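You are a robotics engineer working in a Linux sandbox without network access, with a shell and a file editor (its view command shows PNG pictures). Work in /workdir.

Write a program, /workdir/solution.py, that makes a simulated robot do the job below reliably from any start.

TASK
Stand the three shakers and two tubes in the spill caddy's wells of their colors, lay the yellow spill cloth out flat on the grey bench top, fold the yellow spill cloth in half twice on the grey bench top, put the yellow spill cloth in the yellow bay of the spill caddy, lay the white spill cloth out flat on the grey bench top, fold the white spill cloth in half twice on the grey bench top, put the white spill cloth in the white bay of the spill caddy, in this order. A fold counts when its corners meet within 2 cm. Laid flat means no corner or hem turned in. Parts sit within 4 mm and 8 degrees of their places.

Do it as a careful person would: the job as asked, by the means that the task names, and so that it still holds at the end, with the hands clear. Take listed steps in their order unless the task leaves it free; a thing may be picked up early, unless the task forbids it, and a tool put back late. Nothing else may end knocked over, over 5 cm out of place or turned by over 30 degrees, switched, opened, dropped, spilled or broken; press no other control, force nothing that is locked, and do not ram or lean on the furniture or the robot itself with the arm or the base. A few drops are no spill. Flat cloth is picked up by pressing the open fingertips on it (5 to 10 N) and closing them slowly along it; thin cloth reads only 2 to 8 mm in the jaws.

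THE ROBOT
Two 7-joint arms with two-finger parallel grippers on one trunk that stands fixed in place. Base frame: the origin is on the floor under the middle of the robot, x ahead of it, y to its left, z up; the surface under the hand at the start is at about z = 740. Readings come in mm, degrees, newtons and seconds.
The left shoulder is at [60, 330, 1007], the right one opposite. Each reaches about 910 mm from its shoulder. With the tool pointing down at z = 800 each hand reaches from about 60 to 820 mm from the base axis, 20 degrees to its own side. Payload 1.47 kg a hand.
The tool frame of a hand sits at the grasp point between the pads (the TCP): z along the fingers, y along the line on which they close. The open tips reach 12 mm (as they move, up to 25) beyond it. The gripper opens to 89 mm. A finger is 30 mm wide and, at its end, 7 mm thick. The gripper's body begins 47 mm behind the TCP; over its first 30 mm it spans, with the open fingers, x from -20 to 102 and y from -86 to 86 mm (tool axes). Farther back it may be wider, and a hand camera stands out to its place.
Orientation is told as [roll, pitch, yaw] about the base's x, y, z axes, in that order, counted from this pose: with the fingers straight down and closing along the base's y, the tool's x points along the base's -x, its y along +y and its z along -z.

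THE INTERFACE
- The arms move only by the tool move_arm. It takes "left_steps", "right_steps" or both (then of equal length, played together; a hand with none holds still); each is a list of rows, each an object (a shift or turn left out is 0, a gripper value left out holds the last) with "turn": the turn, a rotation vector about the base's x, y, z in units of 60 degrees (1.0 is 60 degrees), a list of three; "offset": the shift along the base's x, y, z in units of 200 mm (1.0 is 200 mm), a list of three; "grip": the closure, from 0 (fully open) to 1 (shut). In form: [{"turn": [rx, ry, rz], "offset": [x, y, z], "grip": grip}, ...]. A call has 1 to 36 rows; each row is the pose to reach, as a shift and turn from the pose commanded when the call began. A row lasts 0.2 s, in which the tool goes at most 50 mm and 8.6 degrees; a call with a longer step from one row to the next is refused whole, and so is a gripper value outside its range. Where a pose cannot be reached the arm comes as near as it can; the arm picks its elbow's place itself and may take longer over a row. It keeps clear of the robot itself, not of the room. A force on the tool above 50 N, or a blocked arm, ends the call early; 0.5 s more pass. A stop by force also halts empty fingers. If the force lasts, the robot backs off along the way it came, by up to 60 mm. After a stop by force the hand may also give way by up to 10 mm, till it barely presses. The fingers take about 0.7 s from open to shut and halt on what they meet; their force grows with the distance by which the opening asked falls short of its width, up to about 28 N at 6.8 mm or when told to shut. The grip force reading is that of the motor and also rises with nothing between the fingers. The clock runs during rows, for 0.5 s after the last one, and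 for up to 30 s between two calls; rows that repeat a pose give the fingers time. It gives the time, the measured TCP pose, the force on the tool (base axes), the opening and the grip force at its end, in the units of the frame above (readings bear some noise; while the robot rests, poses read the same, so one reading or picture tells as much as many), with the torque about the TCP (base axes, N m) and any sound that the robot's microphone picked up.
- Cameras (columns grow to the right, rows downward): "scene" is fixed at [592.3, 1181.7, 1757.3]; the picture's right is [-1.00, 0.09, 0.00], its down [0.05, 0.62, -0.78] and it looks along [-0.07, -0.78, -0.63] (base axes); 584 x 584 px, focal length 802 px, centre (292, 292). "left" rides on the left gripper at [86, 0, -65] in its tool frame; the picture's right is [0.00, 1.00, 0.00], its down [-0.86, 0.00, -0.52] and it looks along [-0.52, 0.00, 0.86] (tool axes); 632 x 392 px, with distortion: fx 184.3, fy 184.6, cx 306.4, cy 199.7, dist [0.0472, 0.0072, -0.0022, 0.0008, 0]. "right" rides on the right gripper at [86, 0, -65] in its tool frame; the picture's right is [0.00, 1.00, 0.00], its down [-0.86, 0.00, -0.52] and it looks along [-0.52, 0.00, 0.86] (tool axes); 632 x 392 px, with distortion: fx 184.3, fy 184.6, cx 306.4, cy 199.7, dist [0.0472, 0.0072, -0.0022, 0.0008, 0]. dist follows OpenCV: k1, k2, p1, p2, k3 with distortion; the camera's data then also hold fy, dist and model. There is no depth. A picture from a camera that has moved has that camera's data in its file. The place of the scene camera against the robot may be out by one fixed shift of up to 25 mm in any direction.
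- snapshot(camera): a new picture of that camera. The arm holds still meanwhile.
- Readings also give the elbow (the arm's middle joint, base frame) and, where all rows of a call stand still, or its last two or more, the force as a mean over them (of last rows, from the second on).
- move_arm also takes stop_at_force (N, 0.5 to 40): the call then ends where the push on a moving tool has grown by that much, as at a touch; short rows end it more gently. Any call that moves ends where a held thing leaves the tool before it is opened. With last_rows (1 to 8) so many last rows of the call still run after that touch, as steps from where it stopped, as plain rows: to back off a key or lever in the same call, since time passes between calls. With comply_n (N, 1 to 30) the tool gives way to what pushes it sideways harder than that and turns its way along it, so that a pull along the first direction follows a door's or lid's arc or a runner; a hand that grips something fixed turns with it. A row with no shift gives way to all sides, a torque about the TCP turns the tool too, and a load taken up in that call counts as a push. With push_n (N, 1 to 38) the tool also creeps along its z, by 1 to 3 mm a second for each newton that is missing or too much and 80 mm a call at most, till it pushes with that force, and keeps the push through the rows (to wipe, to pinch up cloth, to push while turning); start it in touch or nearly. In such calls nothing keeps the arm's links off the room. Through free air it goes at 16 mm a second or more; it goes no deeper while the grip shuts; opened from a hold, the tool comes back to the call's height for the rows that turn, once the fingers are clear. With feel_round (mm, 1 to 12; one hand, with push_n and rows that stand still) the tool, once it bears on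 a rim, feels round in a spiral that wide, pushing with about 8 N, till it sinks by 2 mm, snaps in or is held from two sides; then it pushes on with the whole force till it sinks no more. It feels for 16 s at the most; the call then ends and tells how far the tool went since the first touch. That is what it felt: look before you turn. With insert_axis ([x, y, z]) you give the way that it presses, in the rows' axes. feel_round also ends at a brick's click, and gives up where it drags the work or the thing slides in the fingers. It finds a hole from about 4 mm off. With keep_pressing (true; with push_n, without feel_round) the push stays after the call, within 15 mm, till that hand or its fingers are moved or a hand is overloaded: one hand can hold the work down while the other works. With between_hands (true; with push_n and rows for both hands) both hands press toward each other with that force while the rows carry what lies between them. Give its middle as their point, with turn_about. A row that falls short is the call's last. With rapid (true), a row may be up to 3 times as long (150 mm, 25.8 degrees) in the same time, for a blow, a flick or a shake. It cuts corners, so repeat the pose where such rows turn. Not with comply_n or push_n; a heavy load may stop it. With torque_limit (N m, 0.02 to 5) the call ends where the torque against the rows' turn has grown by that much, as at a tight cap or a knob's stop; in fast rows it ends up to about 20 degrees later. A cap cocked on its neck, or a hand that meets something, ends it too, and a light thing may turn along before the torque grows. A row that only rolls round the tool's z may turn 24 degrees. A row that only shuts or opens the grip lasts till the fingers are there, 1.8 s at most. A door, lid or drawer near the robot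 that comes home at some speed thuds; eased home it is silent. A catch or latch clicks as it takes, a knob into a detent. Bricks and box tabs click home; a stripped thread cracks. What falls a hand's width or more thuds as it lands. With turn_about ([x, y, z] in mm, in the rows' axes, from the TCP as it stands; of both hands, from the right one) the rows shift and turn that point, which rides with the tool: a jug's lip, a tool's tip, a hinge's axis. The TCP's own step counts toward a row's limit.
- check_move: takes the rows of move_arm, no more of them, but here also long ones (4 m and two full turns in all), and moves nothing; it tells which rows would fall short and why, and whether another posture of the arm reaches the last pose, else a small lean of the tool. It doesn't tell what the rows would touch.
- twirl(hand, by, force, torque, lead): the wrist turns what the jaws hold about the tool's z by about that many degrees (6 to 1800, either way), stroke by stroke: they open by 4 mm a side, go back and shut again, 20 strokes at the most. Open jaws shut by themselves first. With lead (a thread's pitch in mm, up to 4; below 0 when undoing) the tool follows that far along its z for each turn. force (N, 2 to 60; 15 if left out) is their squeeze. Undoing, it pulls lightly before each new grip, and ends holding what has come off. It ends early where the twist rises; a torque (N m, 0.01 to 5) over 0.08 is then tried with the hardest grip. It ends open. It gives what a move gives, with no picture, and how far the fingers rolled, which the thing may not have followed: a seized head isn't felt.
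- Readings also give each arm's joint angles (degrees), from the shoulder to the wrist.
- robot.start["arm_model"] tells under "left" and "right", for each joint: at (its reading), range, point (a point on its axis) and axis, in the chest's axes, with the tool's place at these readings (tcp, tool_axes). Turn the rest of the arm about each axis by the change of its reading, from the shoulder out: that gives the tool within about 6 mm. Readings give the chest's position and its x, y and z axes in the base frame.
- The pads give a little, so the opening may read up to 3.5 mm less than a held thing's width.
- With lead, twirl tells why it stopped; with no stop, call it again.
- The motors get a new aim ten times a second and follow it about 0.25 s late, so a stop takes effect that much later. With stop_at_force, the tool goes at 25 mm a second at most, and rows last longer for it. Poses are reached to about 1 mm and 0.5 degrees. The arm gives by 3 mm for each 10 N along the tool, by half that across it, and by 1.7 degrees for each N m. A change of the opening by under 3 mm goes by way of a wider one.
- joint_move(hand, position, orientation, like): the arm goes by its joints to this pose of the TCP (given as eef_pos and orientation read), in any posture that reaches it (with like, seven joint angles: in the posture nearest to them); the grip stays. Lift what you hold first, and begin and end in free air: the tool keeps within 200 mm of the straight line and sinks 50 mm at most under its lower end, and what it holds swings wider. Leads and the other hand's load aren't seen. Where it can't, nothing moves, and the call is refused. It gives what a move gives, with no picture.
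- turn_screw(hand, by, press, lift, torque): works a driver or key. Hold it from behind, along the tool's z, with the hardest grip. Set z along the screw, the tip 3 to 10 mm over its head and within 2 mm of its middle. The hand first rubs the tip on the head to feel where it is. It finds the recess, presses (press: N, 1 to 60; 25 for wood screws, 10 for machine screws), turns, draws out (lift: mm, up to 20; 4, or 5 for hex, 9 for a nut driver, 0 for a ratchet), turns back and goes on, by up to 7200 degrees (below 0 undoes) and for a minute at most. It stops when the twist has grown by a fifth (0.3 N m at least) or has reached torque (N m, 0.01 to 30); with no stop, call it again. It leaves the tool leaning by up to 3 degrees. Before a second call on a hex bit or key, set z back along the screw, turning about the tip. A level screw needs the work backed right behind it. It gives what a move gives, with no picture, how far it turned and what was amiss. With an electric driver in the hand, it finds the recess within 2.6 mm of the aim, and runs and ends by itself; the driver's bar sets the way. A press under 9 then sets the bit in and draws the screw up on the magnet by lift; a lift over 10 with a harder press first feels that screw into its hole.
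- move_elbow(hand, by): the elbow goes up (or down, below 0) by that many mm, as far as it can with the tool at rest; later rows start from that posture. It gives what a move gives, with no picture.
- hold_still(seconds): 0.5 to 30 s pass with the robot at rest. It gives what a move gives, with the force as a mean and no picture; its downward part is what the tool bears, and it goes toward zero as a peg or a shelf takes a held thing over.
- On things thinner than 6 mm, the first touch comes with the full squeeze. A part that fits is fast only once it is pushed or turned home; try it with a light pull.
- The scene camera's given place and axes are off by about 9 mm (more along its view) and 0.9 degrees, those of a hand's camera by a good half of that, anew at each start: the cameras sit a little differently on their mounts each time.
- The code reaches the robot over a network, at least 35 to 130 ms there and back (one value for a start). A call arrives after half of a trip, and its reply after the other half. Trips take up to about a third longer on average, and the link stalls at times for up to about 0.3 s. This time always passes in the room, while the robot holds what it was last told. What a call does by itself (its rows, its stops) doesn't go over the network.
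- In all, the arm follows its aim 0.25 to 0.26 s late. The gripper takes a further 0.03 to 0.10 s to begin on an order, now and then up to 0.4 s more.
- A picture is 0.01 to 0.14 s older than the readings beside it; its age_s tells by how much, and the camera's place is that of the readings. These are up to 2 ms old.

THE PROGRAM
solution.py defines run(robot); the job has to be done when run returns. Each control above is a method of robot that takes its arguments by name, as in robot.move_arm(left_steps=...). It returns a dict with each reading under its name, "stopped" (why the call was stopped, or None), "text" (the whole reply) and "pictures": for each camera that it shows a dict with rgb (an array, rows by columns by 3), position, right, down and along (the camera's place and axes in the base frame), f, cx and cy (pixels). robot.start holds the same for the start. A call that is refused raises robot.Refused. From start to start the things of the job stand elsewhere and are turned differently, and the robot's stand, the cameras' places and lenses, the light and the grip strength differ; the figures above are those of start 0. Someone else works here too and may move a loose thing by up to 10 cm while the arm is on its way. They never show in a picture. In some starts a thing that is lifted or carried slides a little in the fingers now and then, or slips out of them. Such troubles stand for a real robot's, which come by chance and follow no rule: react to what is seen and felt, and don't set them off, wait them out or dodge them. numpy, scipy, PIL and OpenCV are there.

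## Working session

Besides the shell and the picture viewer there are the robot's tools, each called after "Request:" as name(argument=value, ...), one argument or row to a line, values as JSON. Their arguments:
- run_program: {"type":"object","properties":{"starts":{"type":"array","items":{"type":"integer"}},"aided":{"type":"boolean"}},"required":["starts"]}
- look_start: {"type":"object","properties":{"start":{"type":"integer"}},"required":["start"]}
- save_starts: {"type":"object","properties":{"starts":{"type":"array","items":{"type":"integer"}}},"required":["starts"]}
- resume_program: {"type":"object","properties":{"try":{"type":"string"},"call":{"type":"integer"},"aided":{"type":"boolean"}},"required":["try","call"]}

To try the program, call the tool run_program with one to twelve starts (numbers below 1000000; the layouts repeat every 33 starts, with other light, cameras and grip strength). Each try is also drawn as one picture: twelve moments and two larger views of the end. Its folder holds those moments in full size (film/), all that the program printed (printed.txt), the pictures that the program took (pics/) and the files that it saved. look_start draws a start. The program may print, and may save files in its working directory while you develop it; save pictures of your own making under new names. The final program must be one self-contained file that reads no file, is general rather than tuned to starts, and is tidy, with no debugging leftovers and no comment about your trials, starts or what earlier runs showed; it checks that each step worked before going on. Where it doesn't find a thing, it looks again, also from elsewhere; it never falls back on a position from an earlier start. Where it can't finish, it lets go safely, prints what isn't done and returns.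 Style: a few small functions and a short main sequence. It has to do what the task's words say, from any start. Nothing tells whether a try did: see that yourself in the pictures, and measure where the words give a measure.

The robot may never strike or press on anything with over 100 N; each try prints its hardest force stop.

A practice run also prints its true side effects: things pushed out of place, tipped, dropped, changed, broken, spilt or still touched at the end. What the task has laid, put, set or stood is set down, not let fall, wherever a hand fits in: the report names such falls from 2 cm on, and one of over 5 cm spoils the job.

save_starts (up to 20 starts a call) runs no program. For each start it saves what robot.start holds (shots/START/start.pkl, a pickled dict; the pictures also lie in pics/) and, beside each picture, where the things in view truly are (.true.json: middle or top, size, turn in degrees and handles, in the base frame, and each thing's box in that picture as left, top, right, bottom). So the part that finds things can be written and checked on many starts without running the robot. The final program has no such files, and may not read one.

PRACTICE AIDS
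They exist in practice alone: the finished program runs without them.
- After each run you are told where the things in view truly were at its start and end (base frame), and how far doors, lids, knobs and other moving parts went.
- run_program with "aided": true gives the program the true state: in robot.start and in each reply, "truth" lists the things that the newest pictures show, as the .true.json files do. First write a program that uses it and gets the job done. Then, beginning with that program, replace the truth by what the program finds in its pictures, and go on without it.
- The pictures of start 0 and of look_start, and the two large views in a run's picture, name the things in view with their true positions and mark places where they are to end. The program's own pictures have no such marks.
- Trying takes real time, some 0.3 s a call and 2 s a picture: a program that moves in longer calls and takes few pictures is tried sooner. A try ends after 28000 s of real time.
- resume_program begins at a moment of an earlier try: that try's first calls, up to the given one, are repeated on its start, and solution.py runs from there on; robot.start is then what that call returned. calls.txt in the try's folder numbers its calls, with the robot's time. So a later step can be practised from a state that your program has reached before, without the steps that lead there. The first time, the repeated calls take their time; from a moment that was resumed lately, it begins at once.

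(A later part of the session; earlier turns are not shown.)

```bash
cd /workdir; cat dev/parts/10_core.py dev/parts/20_view.py
```

```text
"""Stock the spill caddy: stand the bottles in their wells, then flatten, fold and stow both cloths.

A hand pose is [x, y, z, turn, lean_x, lean_y] in mm and degrees: `turn` is the compass direction of
the hand's camera side, and `lean` is the way and angle by which the fingers point off straight down.
"""
import collections
import itertools
import math

import cv2
import numpy as np
from scipy import ndimage, optimize
from scipy.spatial.transform import Rotation

LEFT, RIGHT = "left", "right"
HANDS = (LEFT, RIGHT)
SIDE = {LEFT: 1.0, RIGHT: -1.0}
BENCH = 740.0
TIP = 24.5                  # the nearly shut fingertips reach this far beyond the TCP
FULL_OPEN = 88.6
TRAVEL = 990.0              # TCP height at which a hand, or a bottle in it, clears everything


class Trouble(Exception):
    """A step did not work out."""


# ---------------------------------------------------------------- geometry

def unit(v):
    return np.asarray(v, float) / max(np.linalg.norm(v), 1e-9)


def perp(v):
    return np.array([-v[1], v[0]])


def heading(v):
    return math.degrees(math.atan2(v[1], v[0]))


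def towards(degrees):
    return np.array([math.cos(math.radians(degrees)), math.sin(math.radians(degrees))])


def wrap(degrees):
    return (degrees + 180.0) % 360.0 - 180.0


def gap(a, b):
    return float(np.linalg.norm(np.asarray(a)[:2] - np.asarray(b)[:2]))


def pose(xy, z, turn, lean=(0.0, 0.0)):
    return np.array([xy[0], xy[1], z, turn, lean[0], lean[1]], float)


def raised(p, dz):
    return p + [0, 0, dz, 0, 0, 0]


def at_height(p, z):
    return raised(p, z - p[2])


def tool_axes(p):
    c, s = towards(p[3])
    lean = Rotation.from_rotvec([p[5], -p[4], 0.0], degrees=True).as_matrix()
    return lean @ np.array([[c, s, 0.0], [s, -c, 0.0], [0.0, 0.0, -1.0]])


# ---------------------------------------------------------------- the arms

UPPER_ARM, FOREARM, WRIST_OFFSET, WRIST_TO_TCP = 297.7, 351.2, 76.0, 247.0
FOREARM_KINK = math.radians(12.8)


def shoulder(hand):
    return np.array([60.0, 330.0 * SIDE[hand], 1007.0])


def bearing(hand, xy):
    return heading(np.asarray(xy)[:2] - shoulder(hand)[:2])


def wrist_turn(hand, xy, direction):
    """The value of `turn` for that direction which lies within the wrist's range at xy."""
    return bearing(hand, xy) + wrap(direction - bearing(hand, xy))


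def slack(hand, p):
    """How far (roughly in mm) a pose is from the arm's limits with the elbow up; below 0 is out of reach."""
    axes = tool_axes(p)
    z, radial = axes[:, 2], np.zeros(3)
    for _ in range(3):
        span = p[:3] - WRIST_TO_TCP * z - WRIST_OFFSET * radial - shoulder(hand)
        length, along, level = np.linalg.norm(span), unit(span), unit([*perp(span), 0.0])
        cosine = (FOREARM ** 2 + length ** 2 - UPPER_ARM ** 2) / (2 * FOREARM * length)
        droop = math.acos(np.clip(cosine, -1, 1)) + FOREARM_KINK
        under = math.cos(droop) * np.cross(level, along) - math.sin(droop) * along
        twist = math.atan(z @ level / (z @ under + math.copysign(0.1, z @ under)))
        radial = unit(np.cross(z, math.cos(twist) * level - math.sin(twist) * under))
    roll = math.degrees(math.atan2(np.cross(axes[:, 0], radial) @ z, axes[:, 0] @ radial))
    nominal = p[3] - bearing(hand, p)
    roll = nominal + wrap(roll - nominal)
    return min(UPPER_ARM + FOREARM - 3 - length, length - 165, 2 * (163 - abs(roll)), 3 * (68 - abs(math.degrees(twist))))


def way_slack(hand, poses):
    """The least slack along straight moves through the poses."""
    halves = [(a + b) / 2 for a, b in zip(poses, poses[1:])]
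    return min(slack(hand, p) for p in [*poses, *halves])


def closure(opening):
    return float(np.clip(1 - opening / FULL_OPEN, 0, 1))


class Rig:
    """The robot, with its latest readings and the corrections found for its hand cameras."""

    def __init__(self, robot):
        self.robot = robot
        self.pose, self.aim = {}, {}
        self.mount = {hand: np.zeros(6) for hand in HANDS}
        self.balance = {hand: np.ones(3) for hand in HANDS}
        self.sweep_shifts = itertools.cycle([(0, 0), (-50, 60), (-20, -70)])
        self.note(robot.start, dict.fromkeys(HANDS))

    def note(self, reply, aims):
        """Takes in a reply; `aims` gives the poses that were commanded, or None where the robot chose its own."""
        self.reply = reply
        for hand in HANDS:
            axes = Rotation.from_euler("xyz", reply[hand + "_orientation"], degrees=True).as_matrix() * [-1, 1, -1]
            lean = unit(axes[:2, 2]) * math.degrees(math.acos(np.clip(-axes[2, 2], -1, 1)))
            upright = tool_axes(pose((0, 0), 0, 0, lean)).T @ axes[:, 0]
            place = reply[hand + "_eef_pos"]
            rough = bearing(hand, place) + SIDE[hand] * reply[hand + "_joint angles"][6]
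            self.pose[hand] = np.array([*place, rough + wrap(-heading(upright) - rough), *lean])
        for hand, aim in aims.items():
            kept = aim is not None and not reply.get("stopped") and np.linalg.norm(aim - self.pose[hand]) < 6
            self.aim[hand] = 0.8 * aim + 0.2 * self.pose[hand] if kept else self.pose[hand].copy()

    def opening(self, hand):
        return self.reply[hand + "_opening"]

    def force(self, hand):
        return np.array(self.reply[hand + "_contact_force"])

    def moment(self, hand):
        return np.array(self.reply[hand + "_moment"])

    def play(self, paths, openings, **options):
        """One call of the robot: a row for each pose of the paths ({hand: poses}), with those openings."""
        steps = {}
        for hand, path in paths.items():
            start, back = self.aim[hand], tool_axes(self.aim[hand]).T
            steps[hand + "_steps"] = [
                {"offset": ((p - start)[:3] / 200).tolist(),
                 "turn": (Rotation.from_matrix(tool_axes(p) @ back).as_rotvec(degrees=True) / 60).tolist(),
                 **({} if opening is None else {"grip": closure(opening)})} for p, opening in zip(path, openings)]
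        self.note(self.robot.move_arm(**steps, **options),
                  {hand: None if "push_n" in options else path[-1] for hand, path in paths.items()})

    def move(self, ways, step=42.0, opening=None, settle=0, **options):
        """Moves hands together along straight legs ({hand: pose or poses}); tells whether they arrived."""
        ways = {hand: np.vstack([self.aim[hand], way]) for hand, way in ways.items()}
        legs = np.stack([np.diff(way, axis=0) for way in ways.values()])
        counts = np.maximum(np.linalg.norm(legs[..., :3], axis=2) / step, np.linalg.norm(legs[..., 3:], axis=2) / 7.5)
        marks = np.r_[0, np.cumsum(np.maximum(np.ceil(counts.max(axis=0)), 1))]
        ticks = np.arange(1, marks[-1] + 1 + settle)
        paths = {hand: np.stack([np.interp(ticks, marks, way[:, k]) for k in range(6)], 1) for hand, way in ways.items()}
        done = 0
        while done < len(ticks):
            swing = np.max([abs(path[done:, 3] - self.pose[hand][3]) for hand, path in paths.items()], axis=0)
            end = done + max(1, min(36, int(np.sum(np.maximum.accumulate(swing) < (75 if swing.max() > 95 else 96)))))
            self.play({hand: path[done:end] for hand, path in paths.items()}, itertools.repeat(opening), **options)
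            if self.reply["stopped"] or any(np.linalg.norm(self.pose[hand] - path[end - 1]) > 22 for hand, path in paths.items()):
                return False
            for hand in ways:
                self.centre_elbow(hand)
            done = end
        return True

    def centre_elbow(self, hand):
        """Brings a raised arm's elbow back over the line from its shoulder to its wrist, away from the walls."""
        p, joints = self.pose[hand], self.reply[hand + "_joint angles"]
        direction = bearing(hand, p[:3] - WRIST_TO_TCP * tool_axes(p)[:, 2])
        aside = (self.reply[hand + "_elbow"] - shoulder(hand))[:2] @ perp(towards(direction))
        try:
            if p[2] > TRAVEL - 45 and gap(p, (400, 0)) < 400 and abs(joints[2]) > 65 and self.opening(hand) > 45:
                upright = [-SIDE[hand] * direction, 10, 0, joints[3], 0, joints[5], joints[6]]
                self.note(self.robot.joint_move(hand=hand, position=p[:3].tolist(), like=[float(angle) for angle in upright],
                                                orientation=self.reply[hand + "_orientation"]), {hand: self.aim[hand]})
            elif p[2] > BENCH + 130 and abs(aside) > 65:
                self.note(self.robot.move_elbow(hand=hand, by=150), {hand: self.aim[hand]})
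        except self.robot.Refused as refusal:
            print("REFUSED", refusal)  #DEV
            pass

    def fingers(self, hands, openings, stance=lambda opening: 0.0, **options):
        """Takes the jaws through those openings; `stance` tells how the hands' poses change with the opening."""
        ahead = [*openings[1:], openings[-1]]
        self.play({hand: [self.aim[hand] + stance(opening) - stance(self.opening(hand)) for opening in ahead] for hand in hands},
                  openings, **options)

    def look(self, hand):
        picture = self.robot.snapshot(camera=hand)["pictures"][hand]
        return View(picture, self.mount[hand], self.balance[hand], self.pose[hand], self.opening(hand))


# ---------------------------------------------------------------- pictures

CAMERA_IN_TOOL = np.array([86.0, 0.0, -65.0])


class Grid:
    """A level raster over the bench: the first index runs along x, the second along y."""

    def __init__(self, low, high, step):
        self.low, self.step = np.array(low[:2], float), step
        counts = np.round((np.array(high[:2]) - self.low) / step).astype(int) + 1
        self.xy = self.low + step * np.stack(np.indices(counts), -1)

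    @classmethod
    def around(cls, centre, reach, step):
        return cls(np.array(centre[:2]) - reach, np.array(centre[:2]) + reach, step)

    def at(self, z):
        return np.dstack([self.xy, np.full(self.xy.shape[:2], float(z))])

    def place(self, index):
        return self.low + self.step * np.asarray(index, float)

    def peak(self, score):
        """Place and height of the highest point of a score map, finer than the raster."""
        index = np.array(np.unravel_index(np.argmax(score), score.shape))
        fine = index.astype(float)
        for axis, d in enumerate(np.eye(2, dtype=int)):
            if 0 < index[axis] < score.shape[axis] - 1:
                a, b, c = (score[tuple(index + k * d)] for k in (-1, 0, 1))
                fine[axis] += 0.5 * (a - c) / min(a - 2 * b + c, -1e-9)
        return self.place(fine), float(score.max())


BENCH_GRID = Grid((150, -950), (1100, 750), 4.0)


def box_corners(x, y, z):
    return np.array(list(itertools.product(x, y, z)), float)


class View:
    """One picture of a hand camera; `mount` and `balance` are that camera's corrections."""

    def __init__(self, picture, mount, balance, hand_pose, opening):
        self.picture, self.mount, self.balance = picture, mount, balance
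        self.rgb = np.asarray(picture["rgb"], np.float32)
        self.clear = np.zeros(self.rgb.shape[:2], np.uint8)
        self.clear[2:-2, 2:-2] = 1
        half, parts = opening / 2, [box_corners((-40, 46), (-75, 75), (-62, -42))]
        for side in (-1, 1):
            parts.append(box_corners((-21, 21), (side * (half - 7), side * (half + 19)), (-25, 22 if half > 40 else 31)))
            parts.append(box_corners((-24, 24), (side * (half - 7), side * (half + 44)), (-60, -14)))
        for part in parts:
            outline = self.pixels(hand_pose[:3] + part @ tool_axes(hand_pose).T, np.zeros(6))
            cv2.fillConvexPoly(self.clear, cv2.convexHull(outline.astype(np.int32)), 0)

    def frame(self, mount=None):
        mount = self.mount if mount is None else mount
        axes = np.stack([self.picture[k] for k in ("right", "down", "along")], 1)
        return self.picture["position"] + axes @ mount[:3], axes @ Rotation.from_rotvec(mount[3:], degrees=True).as_matrix()

    @property
    def place(self):
        return self.frame()[0]

    def pixels(self, points, mount=None):
        place, axes = self.frame(mount)
        local = (points - place) @ axes
        depth = np.maximum(local[..., 2], 1e-3)
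        x, y = np.clip(local[..., 0] / depth, -2.5, 2.5), np.clip(local[..., 1] / depth, -2.5, 2.5)
        k1, k2, p1, p2, k3 = self.picture.get("dist", np.zeros(5))
        r2 = x * x + y * y
        radial = 1 + r2 * (k1 + r2 * (k2 + r2 * k3))
        u = x * radial + 2 * p1 * x * y + p2 * (r2 + 2 * x * x)
        v = y * radial + p1 * (r2 + 2 * y * y) + 2 * p2 * x * y
        f = self.picture["f"]
        return np.stack([f * u + self.picture["cx"], self.picture.get("fy", f) * v + self.picture["cy"]], -1)

    def sample(self, points):
        """Colours at a 2-D array of points, balanced so that the bench is grey, and which points are in sight."""
        uv = self.pixels(points).astype(np.float32)
        rgb = cv2.remap(self.rgb, uv, None, cv2.INTER_CUBIC, borderMode=cv2.BORDER_REPLICATE)
        return (np.clip(rgb, 1, 255) * self.balance).astype(np.float32), cv2.remap(self.clear, uv, None, cv2.INTER_NEAREST) > 0

    def steepness(self, points):
        """Cosine of the angle between the line of sight and straight down."""
        rays = self.place - points
        return rays[..., 2] / np.linalg.norm(rays, axis=-1)


def hue_and_saturation(rgb):
    hsv = cv2.cvtColor(rgb, cv2.COLOR_RGB2HSV)
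    return hsv[..., 0], hsv[..., 1]


HUES = {"red": (3, 13, 0.38), "orange": (27, 11, 0.45), "yellow": (50, 13, 0.33),
        "green": (125, 35, 0.28), "blue": (220, 20, 0.30), "purple": (280, 28, 0.26)}


def coloured(rgb, colour):
    hue, saturation = hue_and_saturation(rgb)
    if colour == "black":
        value = rgb.max(-1)
        surroundings = cv2.morphologyEx(value, cv2.MORPH_CLOSE, np.ones((25, 25), np.uint8))
        usual = np.median(value[value > 0.5 * np.percentile(value, 90)])
        return (value < 0.68 * np.minimum(surroundings, 1.12 * usual)) & (saturation < 0.3)
    middle, spread, least = HUES[colour]
    return (abs(wrap(hue - middle)) < spread) & (saturation > least) & (rgb.max(-1) > 25)


def warmth(rgb):
    """Log ratio of red to blue: zero on the bench, whatever the shade, and above it on white cloth."""
    return np.log(rgb[..., 0] / rgb[..., 2])


def mosaic(views, grid, z, feature):
    """Mean of a feature over the views, each counting by how steeply it looks; and where any of them sees."""
    points = grid.at(z)
    total, weights = 0.0, 0.0
    for view in views:
        rgb, seen = view.sample(points)
        weight = seen * np.maximum(view.steepness(points) - 0.35, 0) ** 4
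        total, weights = total + weight * feature(rgb), weights + weight
    return (total / np.maximum(weights, 1e-12)).astype(np.float32), weights > 0


def biggest_blob(mask):
    labels, count = ndimage.label(mask)
    return labels == 1 + np.argmax(np.bincount(labels.ravel(), minlength=2)[1:]) if count else mask


def edge_match(view, centre, feature, shape, search):
    """Slides an outline over the level of `centre`, to where the feature steps up most on entering it.

    shape(offsets) gives the signed distance from the outline and which parts of it count.
    Returns the place and the height of the step, which is zero if the outline is out of sight.
    """
    size, step = 36.0, 0.75
    distance, used = shape(Grid.around((0, 0), size, step).xy)
    kernel = (-distance * np.exp(-distance ** 2 / 4.5) * used).astype(np.float32)
    grid = Grid.around(centre, size + step * round(search / step), step)
    rgb, seen = view.sample(grid.at(centre[2]))
    total = abs(kernel).sum()
    score = cv2.matchTemplate(feature(rgb).astype(np.float32), kernel * 2 / total, cv2.TM_CCORR)
    hidden = cv2.matchTemplate((~seen).astype(np.float32), abs(kernel) / total, cv2.TM_CCORR)
    inner = Grid(grid.low + size, grid.xy[-1, -1] - size, step)
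    place, strength = inner.peak(score * (hidden < 0.02))
    inside = abs(place - centre[:2]).max() < step * (round(search / step) - 0.6)
    return np.array([*place, centre[2]]), strength * inside


def camera_over(xy, height, turn, lean):
    """The hand pose that puts its camera at that height above xy."""
    p = pose((0, 0), 0, turn, lean * towards(turn))
    p[:3] = np.array([xy[0], xy[1], height]) - tool_axes(p) @ CAMERA_IN_TOOL
    return p
```

```bash
cd /workdir; sed -i "s/^END=.*/END=$(( $(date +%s) + 2700 ))/" solution.py; cp solution.py dev/lab021.py; cat solution.py; cat dev/parts/80_fold.py; cat dev/devx.py
```

```text
import sys; sys.path.insert(0,'/workdir/dev')
from sol import *
from dbg import *
from devx import *
END=1797948132
GRIPS=[dict(span=52,ledge=True),dict(span=52,ledge=True,aside=22),dict(span=50),dict(span=46,aside=15)]
def cycle(rig,room,colour,n,j):
    o=flatten(rig,room,colour,HOME*(j>0)); print('FLAT')
    P['skew']=(8,14,20)[(n+j)%3]; first_fold(rig,room,colour,o); P['tag']='fold1'; k=see_pack(rig,room,colour,RIGHTWARD,HOME); i,lag=top_pic(k); o=k.outline
    print('STRIP',i,P['skew'],f'{k.size[0]:.0f} {k.size[1]:.0f} ledge {lag[0]:.0f} {lag[1]:.0f}',[round(c.angle) for c in o.corners])
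    if not (240<k.size[0]<285 and k.size[1]<145): print('BADFOLD1'); return False
    ref=outer_corner(o.points,-k.end,k.hem); side(rig,room,ref,k.hem,-k.end,f"skew {P['skew']}",'strip')
    s=float(np.clip(lag[0],0,22)); v=dict(GRIPS[(n//3+j)%4],over=round(s))
    if s<6: v['ledge']=False
    tag=f"k{P['skew']} "+' '.join(f'{a[0]}{int(b)}' for a,b in v.items()); print('TRY',tag)
    second_fold(rig,o,**v); room.cloths[colour]=ref+60*k.end-60*k.hem; k=record(rig,room,colour,-k.end,k.hem,tag,ref)
    if max(k.size)<170: unfold(rig,k); room.cloths[colour]=k.outline.centre-70*k.end
    P['tag']='undo'; return True
def run(robot):
    np.set_printoptions(precision=1,suppress=True,linewidth=250)
    if time.time()>END: return
    s=Spy(robot); s.stop=END; rig=Rig(s); room=Room(); n=start_no()
    try:
        first_survey(rig,room)
        print('bench',room.low,room.high,'caddy',room.caddy,'mount',rig.mount[RIGHT])
        stock_bottles(rig,room); print('BOTTLES DONE')
        choose_zone(room,'yellow'); print('zone',room.zone); P['tag']='first'
        for j in range(9): cycle(rig,room,'yellow',n,j); rise(rig)
    except Exception: print(traceback.format_exc())
# ---------------------------------------------------------------- folding

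FINGER = 7.0                # thickness of a fingertip
RIGHTWARD = np.array([0.0, -1.0])
Pack = collections.namedtuple("Pack", "outline end hem corner top size")


def unroll(rig, hands, forward, opening=PINCH, iron=5):
    """Pins the trailed cloth with the rear finger, lets the held part fall forward, and strokes it flat."""
    thickness = max(10, *(rig.opening(hand) for hand in hands))
    rig.move({hand: raised(rig.aim[hand], -20) for hand in hands}, step=4, stop_at_force=3)
    rig.fingers(hands, [0, 0, 0], push_n=5)
    rig.fingers(hands, [0, *np.linspace(thickness, opening, 6)[1:], opening, opening], keeping_still(-forward, thickness), push_n=5)
    if iron:
        rig.move({hand: [raised(rig.aim[hand], iron), rig.aim[hand] + [*(40 * forward), iron, 0, 0, 0]] for hand in hands}, step=6)
    withdraw(rig, hands)


def first_fold(rig, room, colour, outline):
    """Pinches a ridge along the sheet's middle line, lifts it till both halves hang, and trails them down."""
    corners = np.array([corner.place for corner in outline.corners])
    middles = (corners + np.roll(corners, 1, 0)) / 2
    line = max(middles - np.roll(middles, 2, 0), key=lambda v: v[1])
    reach = np.linalg.norm(line) / 2 - 34
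    grips, ways = {}, {}
    for hand in HANDS:
        spot = corners.mean(0) + SIDE[hand] * reach * unit(line) + P.get("off1", 0) * perp(unit(line))
        grips[hand] = tips_at(spot, LAYER, wrist_turn(hand, spot, heading(SIDE[hand] * line) + P.get('skew', 0)))
        end = tips_at((room.low[0] + 300, room.zone[1] + SIDE[hand] * reach), 13, 90 * SIDE[hand])
        ways[hand] = laying_way(end, OUT, 92, 230)
    hover(rig, grips)
    if pinch(rig, grips):
        room.cloths[colour] = np.array([room.low[0] + 260, room.zone[1]])
        lift = {hand: [raised(p, 125), raised(ways[hand][0], 12)] for hand, p in grips.items()}
        if rig.move(lift, step=20, settle=2) and rig.move(ways, step=20) and holding(rig, HANDS):
            unroll(rig, HANDS, OUT)
        else:
            release(rig, HANDS, 36, -OUT)


def side_towards(outline, direction):
    """The outward direction of that side of the cloth which most nearly faces this way."""
    long = outline.box()[1]
    return max((long, -long, perp(long), -perp(long)), key=lambda side: side @ direction)


def easy_turn(rig, hand, xy, direction):
    """Of the two turns that put the jaws square to that direction, the handier one."""
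    turns = (wrist_turn(hand, xy, direction + flip) for flip in (90, -90))
    return min(turns, key=lambda turn: abs(turn - bearing(hand, xy)) + 0.2 * abs(turn - rig.aim[hand][3]))


def straddle(hold, out, height, drop, turn):
    """The stance with one fingertip on `hold` at that height, and the other one farther `out`, lower by `drop`."""
    def stance(opening):
        span = max(opening, 2.4 * abs(drop), 10) + FINGER
        tilt = math.degrees(math.asin(drop / span))
        return tips_at(hold + out * (span - FINGER) / 2, height - drop * (1 - FINGER / span) / 2, turn, -tilt * out)
    return stance


def press_evenly(rig, hand, hold, out, height, drop, turn, jaws, force):
    """Sets both fingertips down and tilts the hand till they share the push; returns the stance that does so."""
    stance = straddle(hold, out, height, drop, turn)
    rig.move({hand: raised(stance(jaws), 24)}, step=25, settle=2, opening=jaws)
    idle_force, idle_moment = rig.force(hand), rig.moment(hand)
    rig.move({hand: raised(stance(jaws), -3)}, step=6, stop_at_force=5)
    rig.fingers([hand], [jaws] * 4, push_n=force)
    for _ in range(3):
        push = rig.force(hand) - idle_force
        moment = 1000 * (rig.moment(hand) - idle_moment) - np.cross(TIP * tool_axes(rig.pose[hand])[:, 2], push)
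        share = np.clip(moment[:2] @ -perp(out) / max(push[2], 3) / (jaws + FINGER) * 2, -1, 1)
        print(f"share {share:.2f} drop {drop:.1f} z {rig.pose[hand][2] - stance(jaws)[2]:.1f}", push)  #DEV
        if abs(share) < 0.55:
            break
        drop -= 1.2 * share
        level = straddle(hold, out, height, drop, turn)
        rig.play({hand: [rig.aim[hand] + level(jaws) - stance(jaws)] * 5}, [jaws] * 5, push_n=force)
        stance = level
    return stance


def pinch_rim(rig, hand, rim, out, span, layers, turn, ledge=False):
    """Holds the cloth down `span` inside its rim, and gathers all its layers up with the other finger.

    That finger starts on the bench, or on the ledge by which the lowest layer stands out.
    """
    jaws, thickness = span + (-6 if ledge else 7), layers * LAYER
    hover(rig, {hand: tips_at(rim + (jaws / 2 - span) * out, 0, turn)}, jaws)
    stance = press_evenly(rig, hand, rim - span * out, out, thickness, thickness + 1 - 3.3 * ledge, turn, jaws, 10)
    rig.fingers([hand], [jaws, *np.linspace(jaws, 0, 11)[1:], 0, 0], stance, push_n=10)
    print("RIM", span, layers, rig.opening(hand), rig.reply[hand + "_grip_force"])  #DEV
    return holding(rig, [hand])


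def outer_corner(points, end, hem):
    """Where the farthest reach of the points one way meets their farthest reach the other way, close to that corner."""
    near = points[np.linalg.norm(points - points[np.argmax(points @ (end + hem))], axis=1) < 30]
    return (near @ end).max() * end + (near @ hem).max() * hem


def rim_point(outline, inside, out):
    """Where a line from a point inside the outline leaves it."""
    return next(inside + d * out for d in range(400) if outline.depth(inside + d * out) < 0.5)


def second_fold(rig, outline, span=45, ledge=False, aside=0, over=0, lean=38, height=26):
    """Takes the strip by its right end and turns it over onto the left end."""
    out, hem = side_towards(outline, RIGHTWARD), side_towards(outline, HOME)
    corners = [outer_corner(outline.points, way, hem) for way in (out, -out)]
    rim = rim_point(outline, corners[0] - (SHEET / 4 - aside) * hem - 40 * out, out)
    goal = corners[1] - (SHEET / 4 - aside) * hem + (span + 5 - over) * out
    turn = easy_turn(rig, LEFT, rim, heading(out))
    if pinch_rim(rig, LEFT, rim, out, span, 2, turn, ledge):
        P["own"](rig, LEFT, "pinched")  #DEV
        start = rim - (span - 5) * out
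        arc = ((0.03, 28, -0.2), (0.23, 58, 0.15), (0.5, 68, 0.5), (0.8, 55, 0.8), (1, height, 1))
        rig.move({LEFT: [tips_at(start + along * (goal - start), up, turn, out * lean * share) for along, up, share in arc]}, step=14, settle=2)
        P["own"](rig, LEFT, "end")  #DEV
    release(rig, [LEFT], 42, out * math.cos(math.radians(lean)))


def unfold(rig, pack):
    """Turns the upper half of a pack back over its second fold."""
    start = pack.top - 32 * pack.end - 70 * pack.hem
    turn = easy_turn(rig, RIGHT, start, heading(pack.end))
    grip = {RIGHT: tips_at(start, 4 * LAYER, turn)}
    hover(rig, grip)
    if pinch(rig, grip, force=9):
        arc = ((5, 35, 0), (50, 70, 10), (110, 65, 25), (160, 35, 35), (185, 18, 35))
        rig.move({RIGHT: [tips_at(start - back * pack.end, up, turn, lean * pack.end) for back, up, lean in arc]}, step=18)
        release(rig, [RIGHT], PINCH, 0.8 * pack.end)


def top_corner(view, corner, end, hem):
    """The corner of the uppermost layer: where the shade first falls off, going outward from the pack's middle."""
    steps = np.arange(-64, 16, 0.6)
    places = corner + steps[:, None, None] * end + steps[None, :, None] * hem
    rgb, top = view.sample(np.dstack([places, np.full(places.shape[:2], BENCH + 10)]))
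    for axis, blur in enumerate(((1.2, 3.5), (3.5, 1.2))):
        shade = ndimage.gaussian_filter(np.log(rgb[..., :2].mean(-1)), blur)
        top &= ~np.maximum.accumulate(ndimage.correlate1d(shade, [1, 0, 0, 0, 0, -1, 0], axis) > 0.07, axis)
    cells = places[biggest_blob(ndimage.binary_opening(top, np.ones((11, 11))))]
    P["close"] = (rgb, top)  #DEV
    return cells[np.argmax(cells @ (end + hem))] + 2 * (end + hem) if len(cells) else corner - 64 * (end + hem)


def close_look(rig, xy, direction):
    """A picture from low over xy, with the camera on that side of the hand if the arm allows."""
    choices = (camera_over(xy, BENCH + 170, wrist_turn(RIGHT, xy, direction + swing), lean)
               for lean in (17, 30) for swing in (0, 90, -90, 180))
    p = max(choices, key=lambda p: min(slack(RIGHT, p), 15))
    travel(rig, RIGHT, [at_height(p, 930), p], opening=FULL_OPEN)
    return rig.look(RIGHT)


def nearer_hand(xy):
    return RIGHT if gap(xy, shoulder(RIGHT)) < 660 else LEFT


def see_pack(rig, room, colour, end, hem):
    """The twice folded cloth, whose open sides face roughly those ways."""
    outline = see_cloth(rig, room, colour)
    end, hem = side_towards(outline, end), side_towards(outline, hem)
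    corner = outer_corner(outline.points, end, hem)
    top = top_corner(close_look(rig, corner + 25 * (end + hem), heading(end + hem)), corner, end, hem)
    return Pack(outline, end, hem, corner, top, np.ptp(outline.points @ np.c_[end, hem], axis=0))


def lift_pack(rig, rim, out, reach, span, turn):
    """Takes all four layers by that rim and lifts till they hang; tells whether that worked."""
    if pinch_rim(rig, RIGHT, rim, out, span, 4, turn):
        way = [tips_at(rim - out * (span + back), up, turn) for back, up in ((2, 45), (37, 2 * reach - span + 30))]
        if rig.move({RIGHT: way}, step=14, settle=3):
            P["own"](rig, RIGHT, "hang")  #DEV
            return True
    release(rig, [RIGHT], span + 5, -out)
    return False


def pack_way(middle, out, reach, span, turn, floor, slant=np.zeros(2)):
    """Poses that lay a hanging pack down round that middle, its held side ending toward `out`."""
    hang, run = 2 * reach - span, reach - span + 8
    tilt = P.get("lean3", 15)
    profile = ((run + 62, hang + 26, 0), (run + 62, hang - 2, 0), (run + 35, hang - 12, tilt / 3), (22, 38, tilt), (0, 14 + 6 * (tilt == 0), tilt))
    return [tips_at(middle + out * (run - back), floor + up, turn, slant - lean * out) for back, up, lean in profile]


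def lay_pack(rig, way, out, span):
    if rig.move({RIGHT: way}, step=14) and P.get("lean3") == 0:
        unroll(rig, [RIGHT], out, span + 5, 0)
    else:
        release(rig, [RIGHT], span + 5, -out)


def bay_ways(room, colour, reach, span, flip):
    """The ways to lay a pack into its bay with the hand's camera on that side of it, as (cost, out, poses)."""
    middle, obstacles = bay_middle(room, colour), room.obstacles(None)
    ahead = towards(bearing(RIGHT, middle))
    for quarter, lean in itertools.product(range(4), (0, 10, 20, 30, 40)):
        out = towards(room.caddy[2] + 90 * quarter)
        way = pack_way(middle, out, reach, span, wrist_turn(RIGHT, middle, heading(out) + flip), FLOOR - BENCH, lean * ahead)
        spare = way_slack(RIGHT, [at_height(way[0], 940), *way])
        if spare > 0:
            free = min(room.clearance(way[-1] + [*(14 * out), 0, 0, 0, 0], span + 5, obstacles), *(room.clearance(p, 20, obstacles) for p in way))
            if free > 1:
                yield lean * (0.2 + abs(ahead @ perp(out)) + max(ahead @ out, 0)) / 10 - min(spare, 20) / 20 - min(free, 10) / 10, out, way


def bay_middle(room, colour):
    return on_caddy(room.caddy, BAYS[colour], FLOOR)[:2]


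def stow(rig, room, colour, pack, out, across, span=58, aside=10):
    """Lifts the folded cloth by one side and lays it into its bay; returns how far it was turned."""
    middle, reach = pack.outline.box()[0], np.ptp(pack.outline.points @ out) / 2
    rim = rim_point(pack.outline, middle + aside * across, out)
    plans = [(cost, turn, side, way) for flip in (90, -90) for turn in [wrist_turn(RIGHT, rim, heading(out) + flip)]
             if way_slack(RIGHT, [tips_at(rim - out * span / 2, up, turn, -15 * out) for up in (0, 150)]) > -5
             for cost, side, way in bay_ways(room, colour, reach, span, flip)]
    if not plans:
        raise Trouble(f"the {colour} bay is out of reach")
    _, turn, side, way = min(plans, key=lambda plan: plan[0])
    way = [p + [*(aside * (across @ perp(out)) * perp(side)), 0, 0, 0, 0] for p in way]
    print("bay", turn, side, way[0])  #DEV
    if lift_pack(rig, rim, out, reach, span, turn):
        if rig.move({RIGHT: [at_height(rig.aim[RIGHT], 965), at_height(way[0], 965)]}, step=30, settle=2):
            lay_pack(rig, way, side, span)
        else:
            release(rig, [RIGHT])
    return heading(side) - heading(out)


from sol import *
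import glob
def save(im,tag): cv2.imwrite(f's_{len(glob.glob("s_*.png")):02d}_{tag}.png',np.ascontiguousarray(im))
def u8(rgb): return np.clip(rgb,0,255).astype('u1')[...,::-1].copy()
def text(im,t,y=11): cv2.putText(im,t,(2,y),0,.38,(0,0,220),1); return im
def own(rig,hand,tag):
    v=rig.look(hand); save(text(cv2.resize(u8(v.rgb[20:330,96:536]),None,fx=.5,fy=.5,interpolation=cv2.INTER_AREA),tag),'own'+tag); return True
def free(view,grid,corner):
    im=u8(view.sample(grid.at(BENCH+8))[0])
    if corner is not None: cv2.circle(im,tuple(int(v) for v in ((corner-grid.low)/grid.step)[::-1]),2,(255,0,0),-1)
    save(im[::-1,::-1][40:200,:160],'free')
def side_pose(room,corner,face,along):
    best=[]; ob=room.obstacles(None)
    for h in HANDS:
        for sw in (0,15,-15,30,-30):
            f=towards(heading(face)+sw); xy=corner-20*f-12*along; p=pose(xy,BENCH+62,wrist_turn(h,xy,heading(f)),-45*f)
            if way_slack(h,[p,at_height(p,860)])>0 and room.clearance(p,FULL_OPEN,ob)>6: best.append((abs(sw)+10*(h==LEFT),h,p))
    return min(best,key=lambda b:b[0])[1:] if best else (None,None)
def side(rig,room,corner,face,along,tag,name):
    """rectified low view of the side that faces `face`; the corner is on the right"""
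    hd,p=side_pose(room,corner,face,along)
    if hd is None: print('NOSIDE',name); save(np.zeros((100,312,3),'u1'),name); return
    travel(rig,hd,[pose(p,900,p[3],p[4:]/2),at_height(p,840),p],opening=FULL_OPEN); v=rig.look(hd); rig.move({hd:[at_height(p,850),pose(p,900,p[3],p[4:]/2)]})
    a=np.arange(-140,16,.5); h=np.arange(42,-8,-.5); pts=np.dstack([corner+a[None,:,None]*along+0*h[:,None,None],BENCH+h[:,None]+0*a]); rgb=v.sample(pts)[0]
    im=u8(rgb*175/np.percentile(rgb[...,1],95))
    for t in range(-130,11,10): im[-3-3*(t%50==0):,int((t+140)*2)]=(0,0,255)
    save(text(im,tag),name)
def probe(rig,xy,d,floor=0):
    h=nearer_hand(xy); p=pose(xy,792+floor,easy_turn(rig,h,xy,d))
    if gap(p,rig.aim[h])>20 or rig.aim[h][2]>805: travel(rig,h,[at_height(rig.aim[h],max(860,rig.aim[h][2])),at_height(p,860),p],opening=0)
    else: rig.move({h:[at_height(rig.aim[h],p[2]),p]},settle=1)
    rig.move({h:at_height(p,760)},step=3,stop_at_force=2)
    rig.fingers([h],[0,0,0],push_n=4); z2,f2=rig.pose[h][2],rig.force(h)[2]
    return z2-TIP-BENCH-floor,f'{z2-TIP-BENCH-floor:.1f}'
P['own']=own; P['free']=free
def top_pic(k):
    lag=(k.corner-k.top)@np.c_[k.end,k.hem]; rgb,top=P['close']
    im=u8(rgb*150/np.median(rgb[:40,:40,1])); px=lambda p:tuple(int(v) for v in (((p-k.corner)@np.c_[k.end,k.hem]+64)/.6)[::-1])
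    cv2.circle(im,px(k.top),2,(0,0,255),-1); cv2.circle(im,px(k.corner),2,(255,0,0),-1); im=im.transpose(1,0,2)[34:].copy()
    save(text(im,f'{k.size[0]:.0f}x{k.size[1]:.0f} {lag[0]:.0f},{lag[1]:.0f}'),'pack'); return len(glob.glob('s_*.png'))-1,lag
def record(rig,room,colour,end,hem,tag,ref=None,ends=True):
    P['tag']=tag; k=see_pack(rig,room,colour,end,hem); i,lag=top_pic(k)
    side(rig,room,k.corner,k.hem,k.end,tag,'sideH')
    if ends: side(rig,room,k.corner,k.end,k.hem,'','sideE')
    else: save(np.zeros((100,312,3),'u1'),'sideE')
    t=touch(rig,k) if np.linalg.norm(lag)<30 else ''; rise(rig)
    print('PACK',i,colour,tag,f'size {k.size[0]:.0f} {k.size[1]:.0f} lag {lag[0]:.0f} {lag[1]:.0f} moved',None if ref is None else ((k.corner-ref)@np.c_[k.end,k.hem]).round(),t); return k
def touch(rig,k):
    diag=unit(k.end+k.hem); out=[]
    for d in (14,22):
        h,t=probe(rig,k.corner+diag*(7-d),heading(diag)); out.append(f'{d}:{t}')
        if h>8.5: break
    rise(rig); return ' '.join(out)
def bay_view(rig,room,colour,end,hem,tag):
    rise(rig); c=bay_middle(room,colour); w=look_at(rig,RIGHT,c+70*(end+hem),940,0); a=np.arange(-95,95,.8)
    xy=c+a[None,:,None]*end+a[:,None,None]*hem; rgb=w.sample(np.dstack([xy,np.full(xy.shape[:2],754.)]))[0]; save(text(u8(rgb*175/np.percentile(rgb[...,1],90)),tag),'bay')
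```

```bash
cd /workdir; cat dev/parts/40_room.py dev/parts/60_outline.py
```

```text
# ---------------------------------------------------------------- keeping track of the room

PARKED = {hand: pose((400, 370 * SIDE[hand]), 1030, 0) for hand in HANDS}
SURVEY = [
    {LEFT: pose((430, 380), 1070, 0, (14, 0)), RIGHT: pose((480, -330), 1080, 0, (18, 0))},
    {LEFT: pose((620, 230), 1070, 0, (40, 0)), RIGHT: pose((620, -150), 1070, 0, (40, 0))},
    {LEFT: pose((400, 260), 1070, 0, (14, 0)), RIGHT: pose((430, -30), 1070, 0, (14, 0))},
]


def other(hand):
    return LEFT if hand == RIGHT else RIGHT


def hand_boxes(opening):
    """Lowest and highest corners of boxes that hold the hand, in the tool's axes."""
    half = opening / 2
    return np.array([[(-16, -half - 12, -15), (16, half + 12, TIP)],
                     [(-20, -half - 42, -47), (20, half + 42, -15)],
                     [(-25, -80, -80), (105, 80, -47)],
                     [(-70, -55, -300), (105, 55, -77)]], float)


def hand_distance(p, opening, points):
    """The least distance of a hand in that pose from the points."""
    boxes, local = hand_boxes(opening), ((points - p[:3]) @ tool_axes(p))[:, None]
    return np.linalg.norm(np.maximum(np.maximum(boxes[:, 0] - local, local - boxes[:, 1]), 0), axis=-1).min()


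def hand_points(p, opening):
    """Points all over a hand in that pose."""
    return p[:3] + np.vstack([box_corners(*np.linspace(*box, 5).T) for box in hand_boxes(opening)]) @ tool_axes(p).T


class Room:
    """Where the bench, the caddy and the bottles were last seen."""

    def __init__(self):
        self.low = self.high = self.caddy = self.bare = self.zone = None
        self.cloths = {}
        self.chance = np.random.default_rng(0)
        self.bottles = {}           # colour: [x, y] if standing, [x, y, direction] if fallen, None if not known
        self.seated = set()
        self.misses = []            # (colour, place) of sightings that a close look did not bear out

    def well(self, colour):
        return on_caddy(self.caddy, BOTTLES[colour][2], RIM)[:2]

    def inside(self, xy):
        """Distance of points from the edge of the bench, below zero outside."""
        return np.minimum(xy - self.low, self.high - xy).min(axis=-1)

    def obstacles(self, without):
        cells = Grid((-120, -178), (120, 178), 178 / 15).xy.reshape(-1, 2)
        in_bay = np.any([(abs(cells - bay) < 86).all(-1) for bay in BAYS.values()], axis=0)
        points = [on_caddy(self.caddy, cell, RIM) for cell in cells[~in_bay]]
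        for colour, (radius, height, _) in BOTTLES.items():
            xy = self.well(colour) if colour in self.seated else self.bottles.get(colour)
            if xy is not None and colour != without:
                points += [[*(xy[:2] + radius * towards(a)), z] for a in range(0, 360, 30) for z in np.linspace(BENCH, FLOOR + height, 7)]
        return np.array(points)

    def clearance(self, p, opening, obstacles):
        """The least distance of the hand from the obstacles and from the walls behind and right of the bench."""
        points = hand_points(p, opening)
        return min(hand_distance(p, opening, obstacles), self.high[0] - points[:, 0].max() - 10, points[:, 1].min() - self.low[1] - 10)


def rise(rig):
    """Brings low hands straight up, and inward as far as their reach asks."""
    for hand in HANDS:
        if rig.pose[hand][2] < TRAVEL - 50:
            up = at_height(rig.pose[hand], TRAVEL - 40)
            while slack(hand, up) < min(0, slack(hand, rig.pose[hand])) and gap(up, shoulder(hand)) > 550:
                up[:2] -= 10 * towards(bearing(hand, up))
            rig.move({hand: [at_height(rig.pose[hand], max(rig.pose[hand][2], 890)), up]})


def travel(rig, hand, goal, **options):
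    """Takes one hand to a pose in free air, with the other one out of its way."""
    idle = rig.aim[other(hand)]
    if gap(idle, PARKED[other(hand)]) > 20:
        rig.move({other(hand): [at_height(idle, max(idle[2], 890)), PARKED[other(hand)]]})
    return rig.move({hand: goal}, settle=2, **options)


def look_at(rig, hand, xy, height, turn=0.0, opening=FULL_OPEN):
    """A picture from as nearly above xy as the hand reaches; `turn` counts from the arm's own direction."""
    direction = bearing(hand, xy)
    choices = (camera_over(xy - back * towards(direction), height, direction + turn * share, lean)
               for back in range(0, 400, 25) for share in (1, 0.6) for lean in (14, 24, 34, 44))
    travel(rig, hand, next((p for p in choices if slack(hand, p) > 8), PARKED[hand]), opening=opening)
    return rig.look(hand)


def sweep(rig):
    """Pictures of the whole bench from both hands, each time from somewhat different places."""
    rise(rig)
    views, shift = [], next(rig.sweep_shifts)
    for stop in SURVEY:
        rig.move({hand: p + [*shift, 0, 0, 0, 0] for hand, p in stop.items()}, opening=FULL_OPEN, settle=2)
        views += [rig.look(hand) for hand in HANDS]
    return views


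def first_survey(rig, room):
    """Finds the bench and the caddy, and corrects the right camera's mount on the caddy's marks."""
    views = sweep(rig)
    for view in views[-2:]:
        balance_colours(view)
    room.low, room.high = find_bench(views)
    for _ in range(3):
        rough = spot_caddy(views)
        if rough is not None:
            spot = on_caddy(rough, (50, 0), RIM)[:2]
            close = [look_at(rig, RIGHT, spot, height, turn) for height, turn in ((1040, -100), (1020, 0), (1040, 100))]
            room.caddy = fit_caddy([view for view in views[1::2] + close], rough, calibrate=True)
            if room.caddy is not None:
                return note_things(room, views + close)
        views = sweep(rig)
    raise Trouble("the spill caddy was not found")


def note_things(room, views):
    room.bare = mosaic(views, BENCH_GRID, BENCH, looks_like_bench)[0] > 0.5
    for colour in BAYS:
        mask = cloth_mask(views, room, colour, BENCH_GRID)[0]
        if mask.any():
            room.cloths[colour] = BENCH_GRID.xy[mask].mean(axis=0)
    for colour in BOTTLES.keys() - room.seated:
        allowed = (room.inside(BENCH_GRID.xy) > 25) & (BENCH_GRID.xy[..., 0] > room.low[0] + 60 * (colour == "black"))
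        for place in [place for name, place in room.misses if name == colour]:
            allowed = allowed * np.where(np.linalg.norm(BENCH_GRID.xy - place[:2], axis=-1) < 25, 0.6, 1.0)
        place, fit = spot_cap(views, colour, BENCH + BOTTLES[colour][1], BENCH_GRID, allowed)
        if fit < 0.42:
            lying, lying_fit = spot_fallen(views, colour, BENCH_GRID, allowed)
            place, fit = (lying, lying_fit) if lying_fit > fit + 0.28 else (place, fit)
        room.bottles[colour] = place if fit > 0.15 else None


def survey(rig, room):
    views = sweep(rig)
    rough = spot_caddy(views)
    if rough is not None and np.linalg.norm(wrap(rough - room.caddy)) > 8:
        room.caddy = rough
    note_things(room, views)


def caddy_in_place(room, view):
    """Whether the picture shows the caddy where it was; small shifts are taken over."""
    exact = fit_caddy([view], room.caddy)
    if exact is not None:
        room.caddy = exact
        return True
    marks = caddy_marks(view, room.caddy, 5)
    return any(gap(view.pixels(on_caddy(room.caddy, local, local[2])), pixel) < 1.5 for local, pixel in marks)


def find_caddy(rig, room, opening):
    """Looks for the caddy from above, with whatever the right hand holds."""
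    for height, turn in ((1080, 0), (1110, 70), (1110, -70)):
        view = look_at(rig, RIGHT, room.caddy[:2], height, turn, opening)
        rough = spot_caddy([view])
        if rough is not None:
            exact = fit_caddy([view], rough)
            room.caddy = rough if exact is None else exact
            if exact is not None:
                return


# ---------------------------------------------------------------- seeing a cloth

SHEET = 250.0               # side of a spill cloth
CLOTH = BENCH + 3.0


def yellowness(rgb):
    hue = hue_and_saturation(rgb)[0]
    return (1 - rgb[..., 2] / rgb[..., 1]) * (abs(hue - 52) < 20) / 0.7


def whiteness(rgb):
    smooth = cv2.GaussianBlur(rgb, (0, 0), 1.0)
    vivid = ndimage.binary_dilation(hue_and_saturation(smooth)[1] > 0.24, iterations=2)
    level = 3 * warmth(smooth) + np.log(rgb[..., 1])
    dull = ~vivid & (rgb[..., 1] > 0.5 * np.median(rgb[..., 1]))
    return (level - np.percentile(level[dull], 42)) * ~vivid / 0.45 if dull.any() else 0 * level


CLOTH_FEATURES = {"yellow": yellowness, "white": whiteness}
Corner = collections.namedtuple("Corner", "place back ahead angle flaw index")


class Outline:
    """The rim of a cloth as seen from above: points 1 mm apart, anticlockwise, and its corners."""

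    def __init__(self, mask, grid):
        contour = max(cv2.findContours(mask.astype(np.uint8), cv2.RETR_EXTERNAL, cv2.CHAIN_APPROX_NONE)[0], key=len)
        loop = ndimage.gaussian_filter1d(grid.place(contour[:, 0, ::-1]), 1.2, axis=0, mode="wrap")
        loop = np.vstack([loop, loop[:1]])
        run = np.r_[0, np.cumsum(np.linalg.norm(np.diff(loop, axis=0), axis=1))]
        self.points = np.stack([np.interp(np.arange(run[-1]), run, loop[:, k]) for k in (0, 1)], 1)
        self.area, self.centre = mask.sum() * grid.step ** 2, grid.xy[mask].mean(axis=0)
        self.corners = [self.corner(index) for index in self.bends()]

    def depth(self, xy):
        """How far a point lies inside the outline; below zero outside."""
        return cv2.pointPolygonTest(self.points.astype(np.float32), (float(xy[0]), float(xy[1])), True)

    def between(self, first, second):
        """The points from one corner anticlockwise to another."""
        return np.roll(self.points, -first.index, 0)[:(second.index - first.index) % len(self.points) + 1]

    def bends(self, reach=22):
        back, ahead = (np.roll(self.points, k, 0) - self.points for k in (reach, -reach))
        angles = np.degrees(np.arctan2(ahead[:, 0] * back[:, 1] - ahead[:, 1] * back[:, 0], (back * ahead).sum(1))) % 360
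        return np.flatnonzero((angles < 140) & (angles == ndimage.minimum_filter1d(angles, 2 * reach + 1, mode="wrap")))

    def corner(self, index):
        """The bend at that point; its flaw is near zero if it is sharp and square, like a corner of the cloth."""
        lines = []
        for sign in (-1, 1):
            side = self.points.take(index + sign * np.arange(8, 42), axis=0, mode="wrap")
            direction = np.linalg.svd(side - side.mean(0))[2][0]
            lines += [side.mean(0), direction * np.sign(direction @ (side[-1] - side[0]))]
        start, back, end, ahead = lines
        tip = start + back * np.linalg.lstsq(np.c_[back, -ahead], end - start, rcond=None)[0][0]
        blunt = np.linalg.norm(self.points - tip, axis=1).min()
        angle = math.degrees(math.acos(np.clip(back @ ahead, -1, 1)))
        flaw = abs(angle - 88) / 16 + max(blunt - 2, 0) / 4
        return Corner(tip if blunt < 6 else self.points[index], back, ahead, angle, flaw, index)

    def box(self):
        """The smallest rectangle round the cloth: its middle, the direction of its long side, and both sides."""
        middle, sides, turn = cv2.minAreaRect(self.points.astype(np.float32))
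        return np.array(middle), towards(turn + 90 * (sides[1] > sides[0])), max(sides), min(sides)


def cloth_mask(views, room, colour, grid, z=CLOTH):
    """The cells covered by that cloth, and the cells that are in sight."""
    feature, seen = mosaic(views, grid, z, CLOTH_FEATURES[colour])
    valid = seen & (beyond_caddy(room.caddy, grid.xy) > 2) & (room.inside(grid.xy) > (14 if colour == "white" else -80))
    bare = (valid & ~ndimage.binary_dilation(feature > 0.45, iterations=int(12 / grid.step))).astype(np.float32)
    blur = lambda image: cv2.GaussianBlur(image, (0, 0), 45 / grid.step)
    mask = valid & (feature - blur(feature * bare) / (blur(bare) + 0.02) > 0.45)
    mask = ndimage.binary_fill_holes(ndimage.binary_closing(mask, iterations=2))
    return biggest_blob(ndimage.binary_opening(mask)), seen


def see_cloth(rig, room, colour):
    """The cloth's outline, from as many pictures as it takes to see all round it."""
    views, spot = [], room.cloths[colour]
    for attempt in range(6):
        hand = RIGHT if gap(room.cloths[colour], shoulder(RIGHT)) < 760 and room.cloths[colour][1] < room.zone[1] + 170 else LEFT
        views.append(look_at(rig, hand, spot, 1120))
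        grid = Grid.around(room.cloths[colour], 330, 1.5)
        mask, seen = cloth_mask(views, room, colour, grid)
        if mask.sum() * grid.step ** 2 < 3000:
            survey(rig, room)
            views, spot = [], room.cloths[colour]
            continue
        room.cloths[colour] = grid.xy[mask].mean(axis=0)
        unseen = ndimage.binary_dilation(mask, iterations=4) & ~seen
        if not unseen.any() or len(views) == 3:
            return report(Outline(mask, grid), views, colour)  #DEV
        spot = (grid.xy[biggest_blob(unseen)].mean(axis=0) * 2 + room.cloths[colour]) / 3
    raise Trouble(f"the {colour} cloth was not found")


def report(o, views, colour):  #DEV
    import glob  #DEV
    g = Grid.around(o.centre, 210, 1.25); im = np.dstack([mosaic(views, g, CLOTH, lambda r: r[..., k])[0] for k in (2, 1, 0)])  #DEV
    im = np.clip(im, 0, 255).astype("u1")[::-1, ::-1].copy(); px = lambda p: tuple(int(v) for v in ((g.xy[-1, -1] - p) / 1.25)[::-1])  #DEV
    for p in o.points[::12]: cv2.circle(im, px(p), 0, (0, 0, 255), 1)  #DEV
    for c in o.corners: cv2.putText(im, f"{c.angle:.0f}/{c.flaw:.1f}", px(c.place), 0, .4, (255, 0, 0), 1)  #DEV
    n = len(glob.glob("o_*.png")); b = o.box()  #DEV
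    cv2.putText(im, f"{P.get('tag', '')} {o.area ** .5:.0f} {b[2]:.0f}x{b[3]:.0f}", (3, 330), 0, .5, (0, 0, 255), 1); cv2.imwrite(f"o_{n:02d}_{colour}.png", im)  #DEV
    print("SEE", n, colour, P.get("tag"), len(views), o.centre, f"side {o.area ** .5:.1f} box {b[2]:.1f} {b[3]:.1f}", [(round(c.angle), round(float(c.flaw), 1)) for c in o.corners])  #DEV
    return o  #DEV
P = {}  #DEV
```

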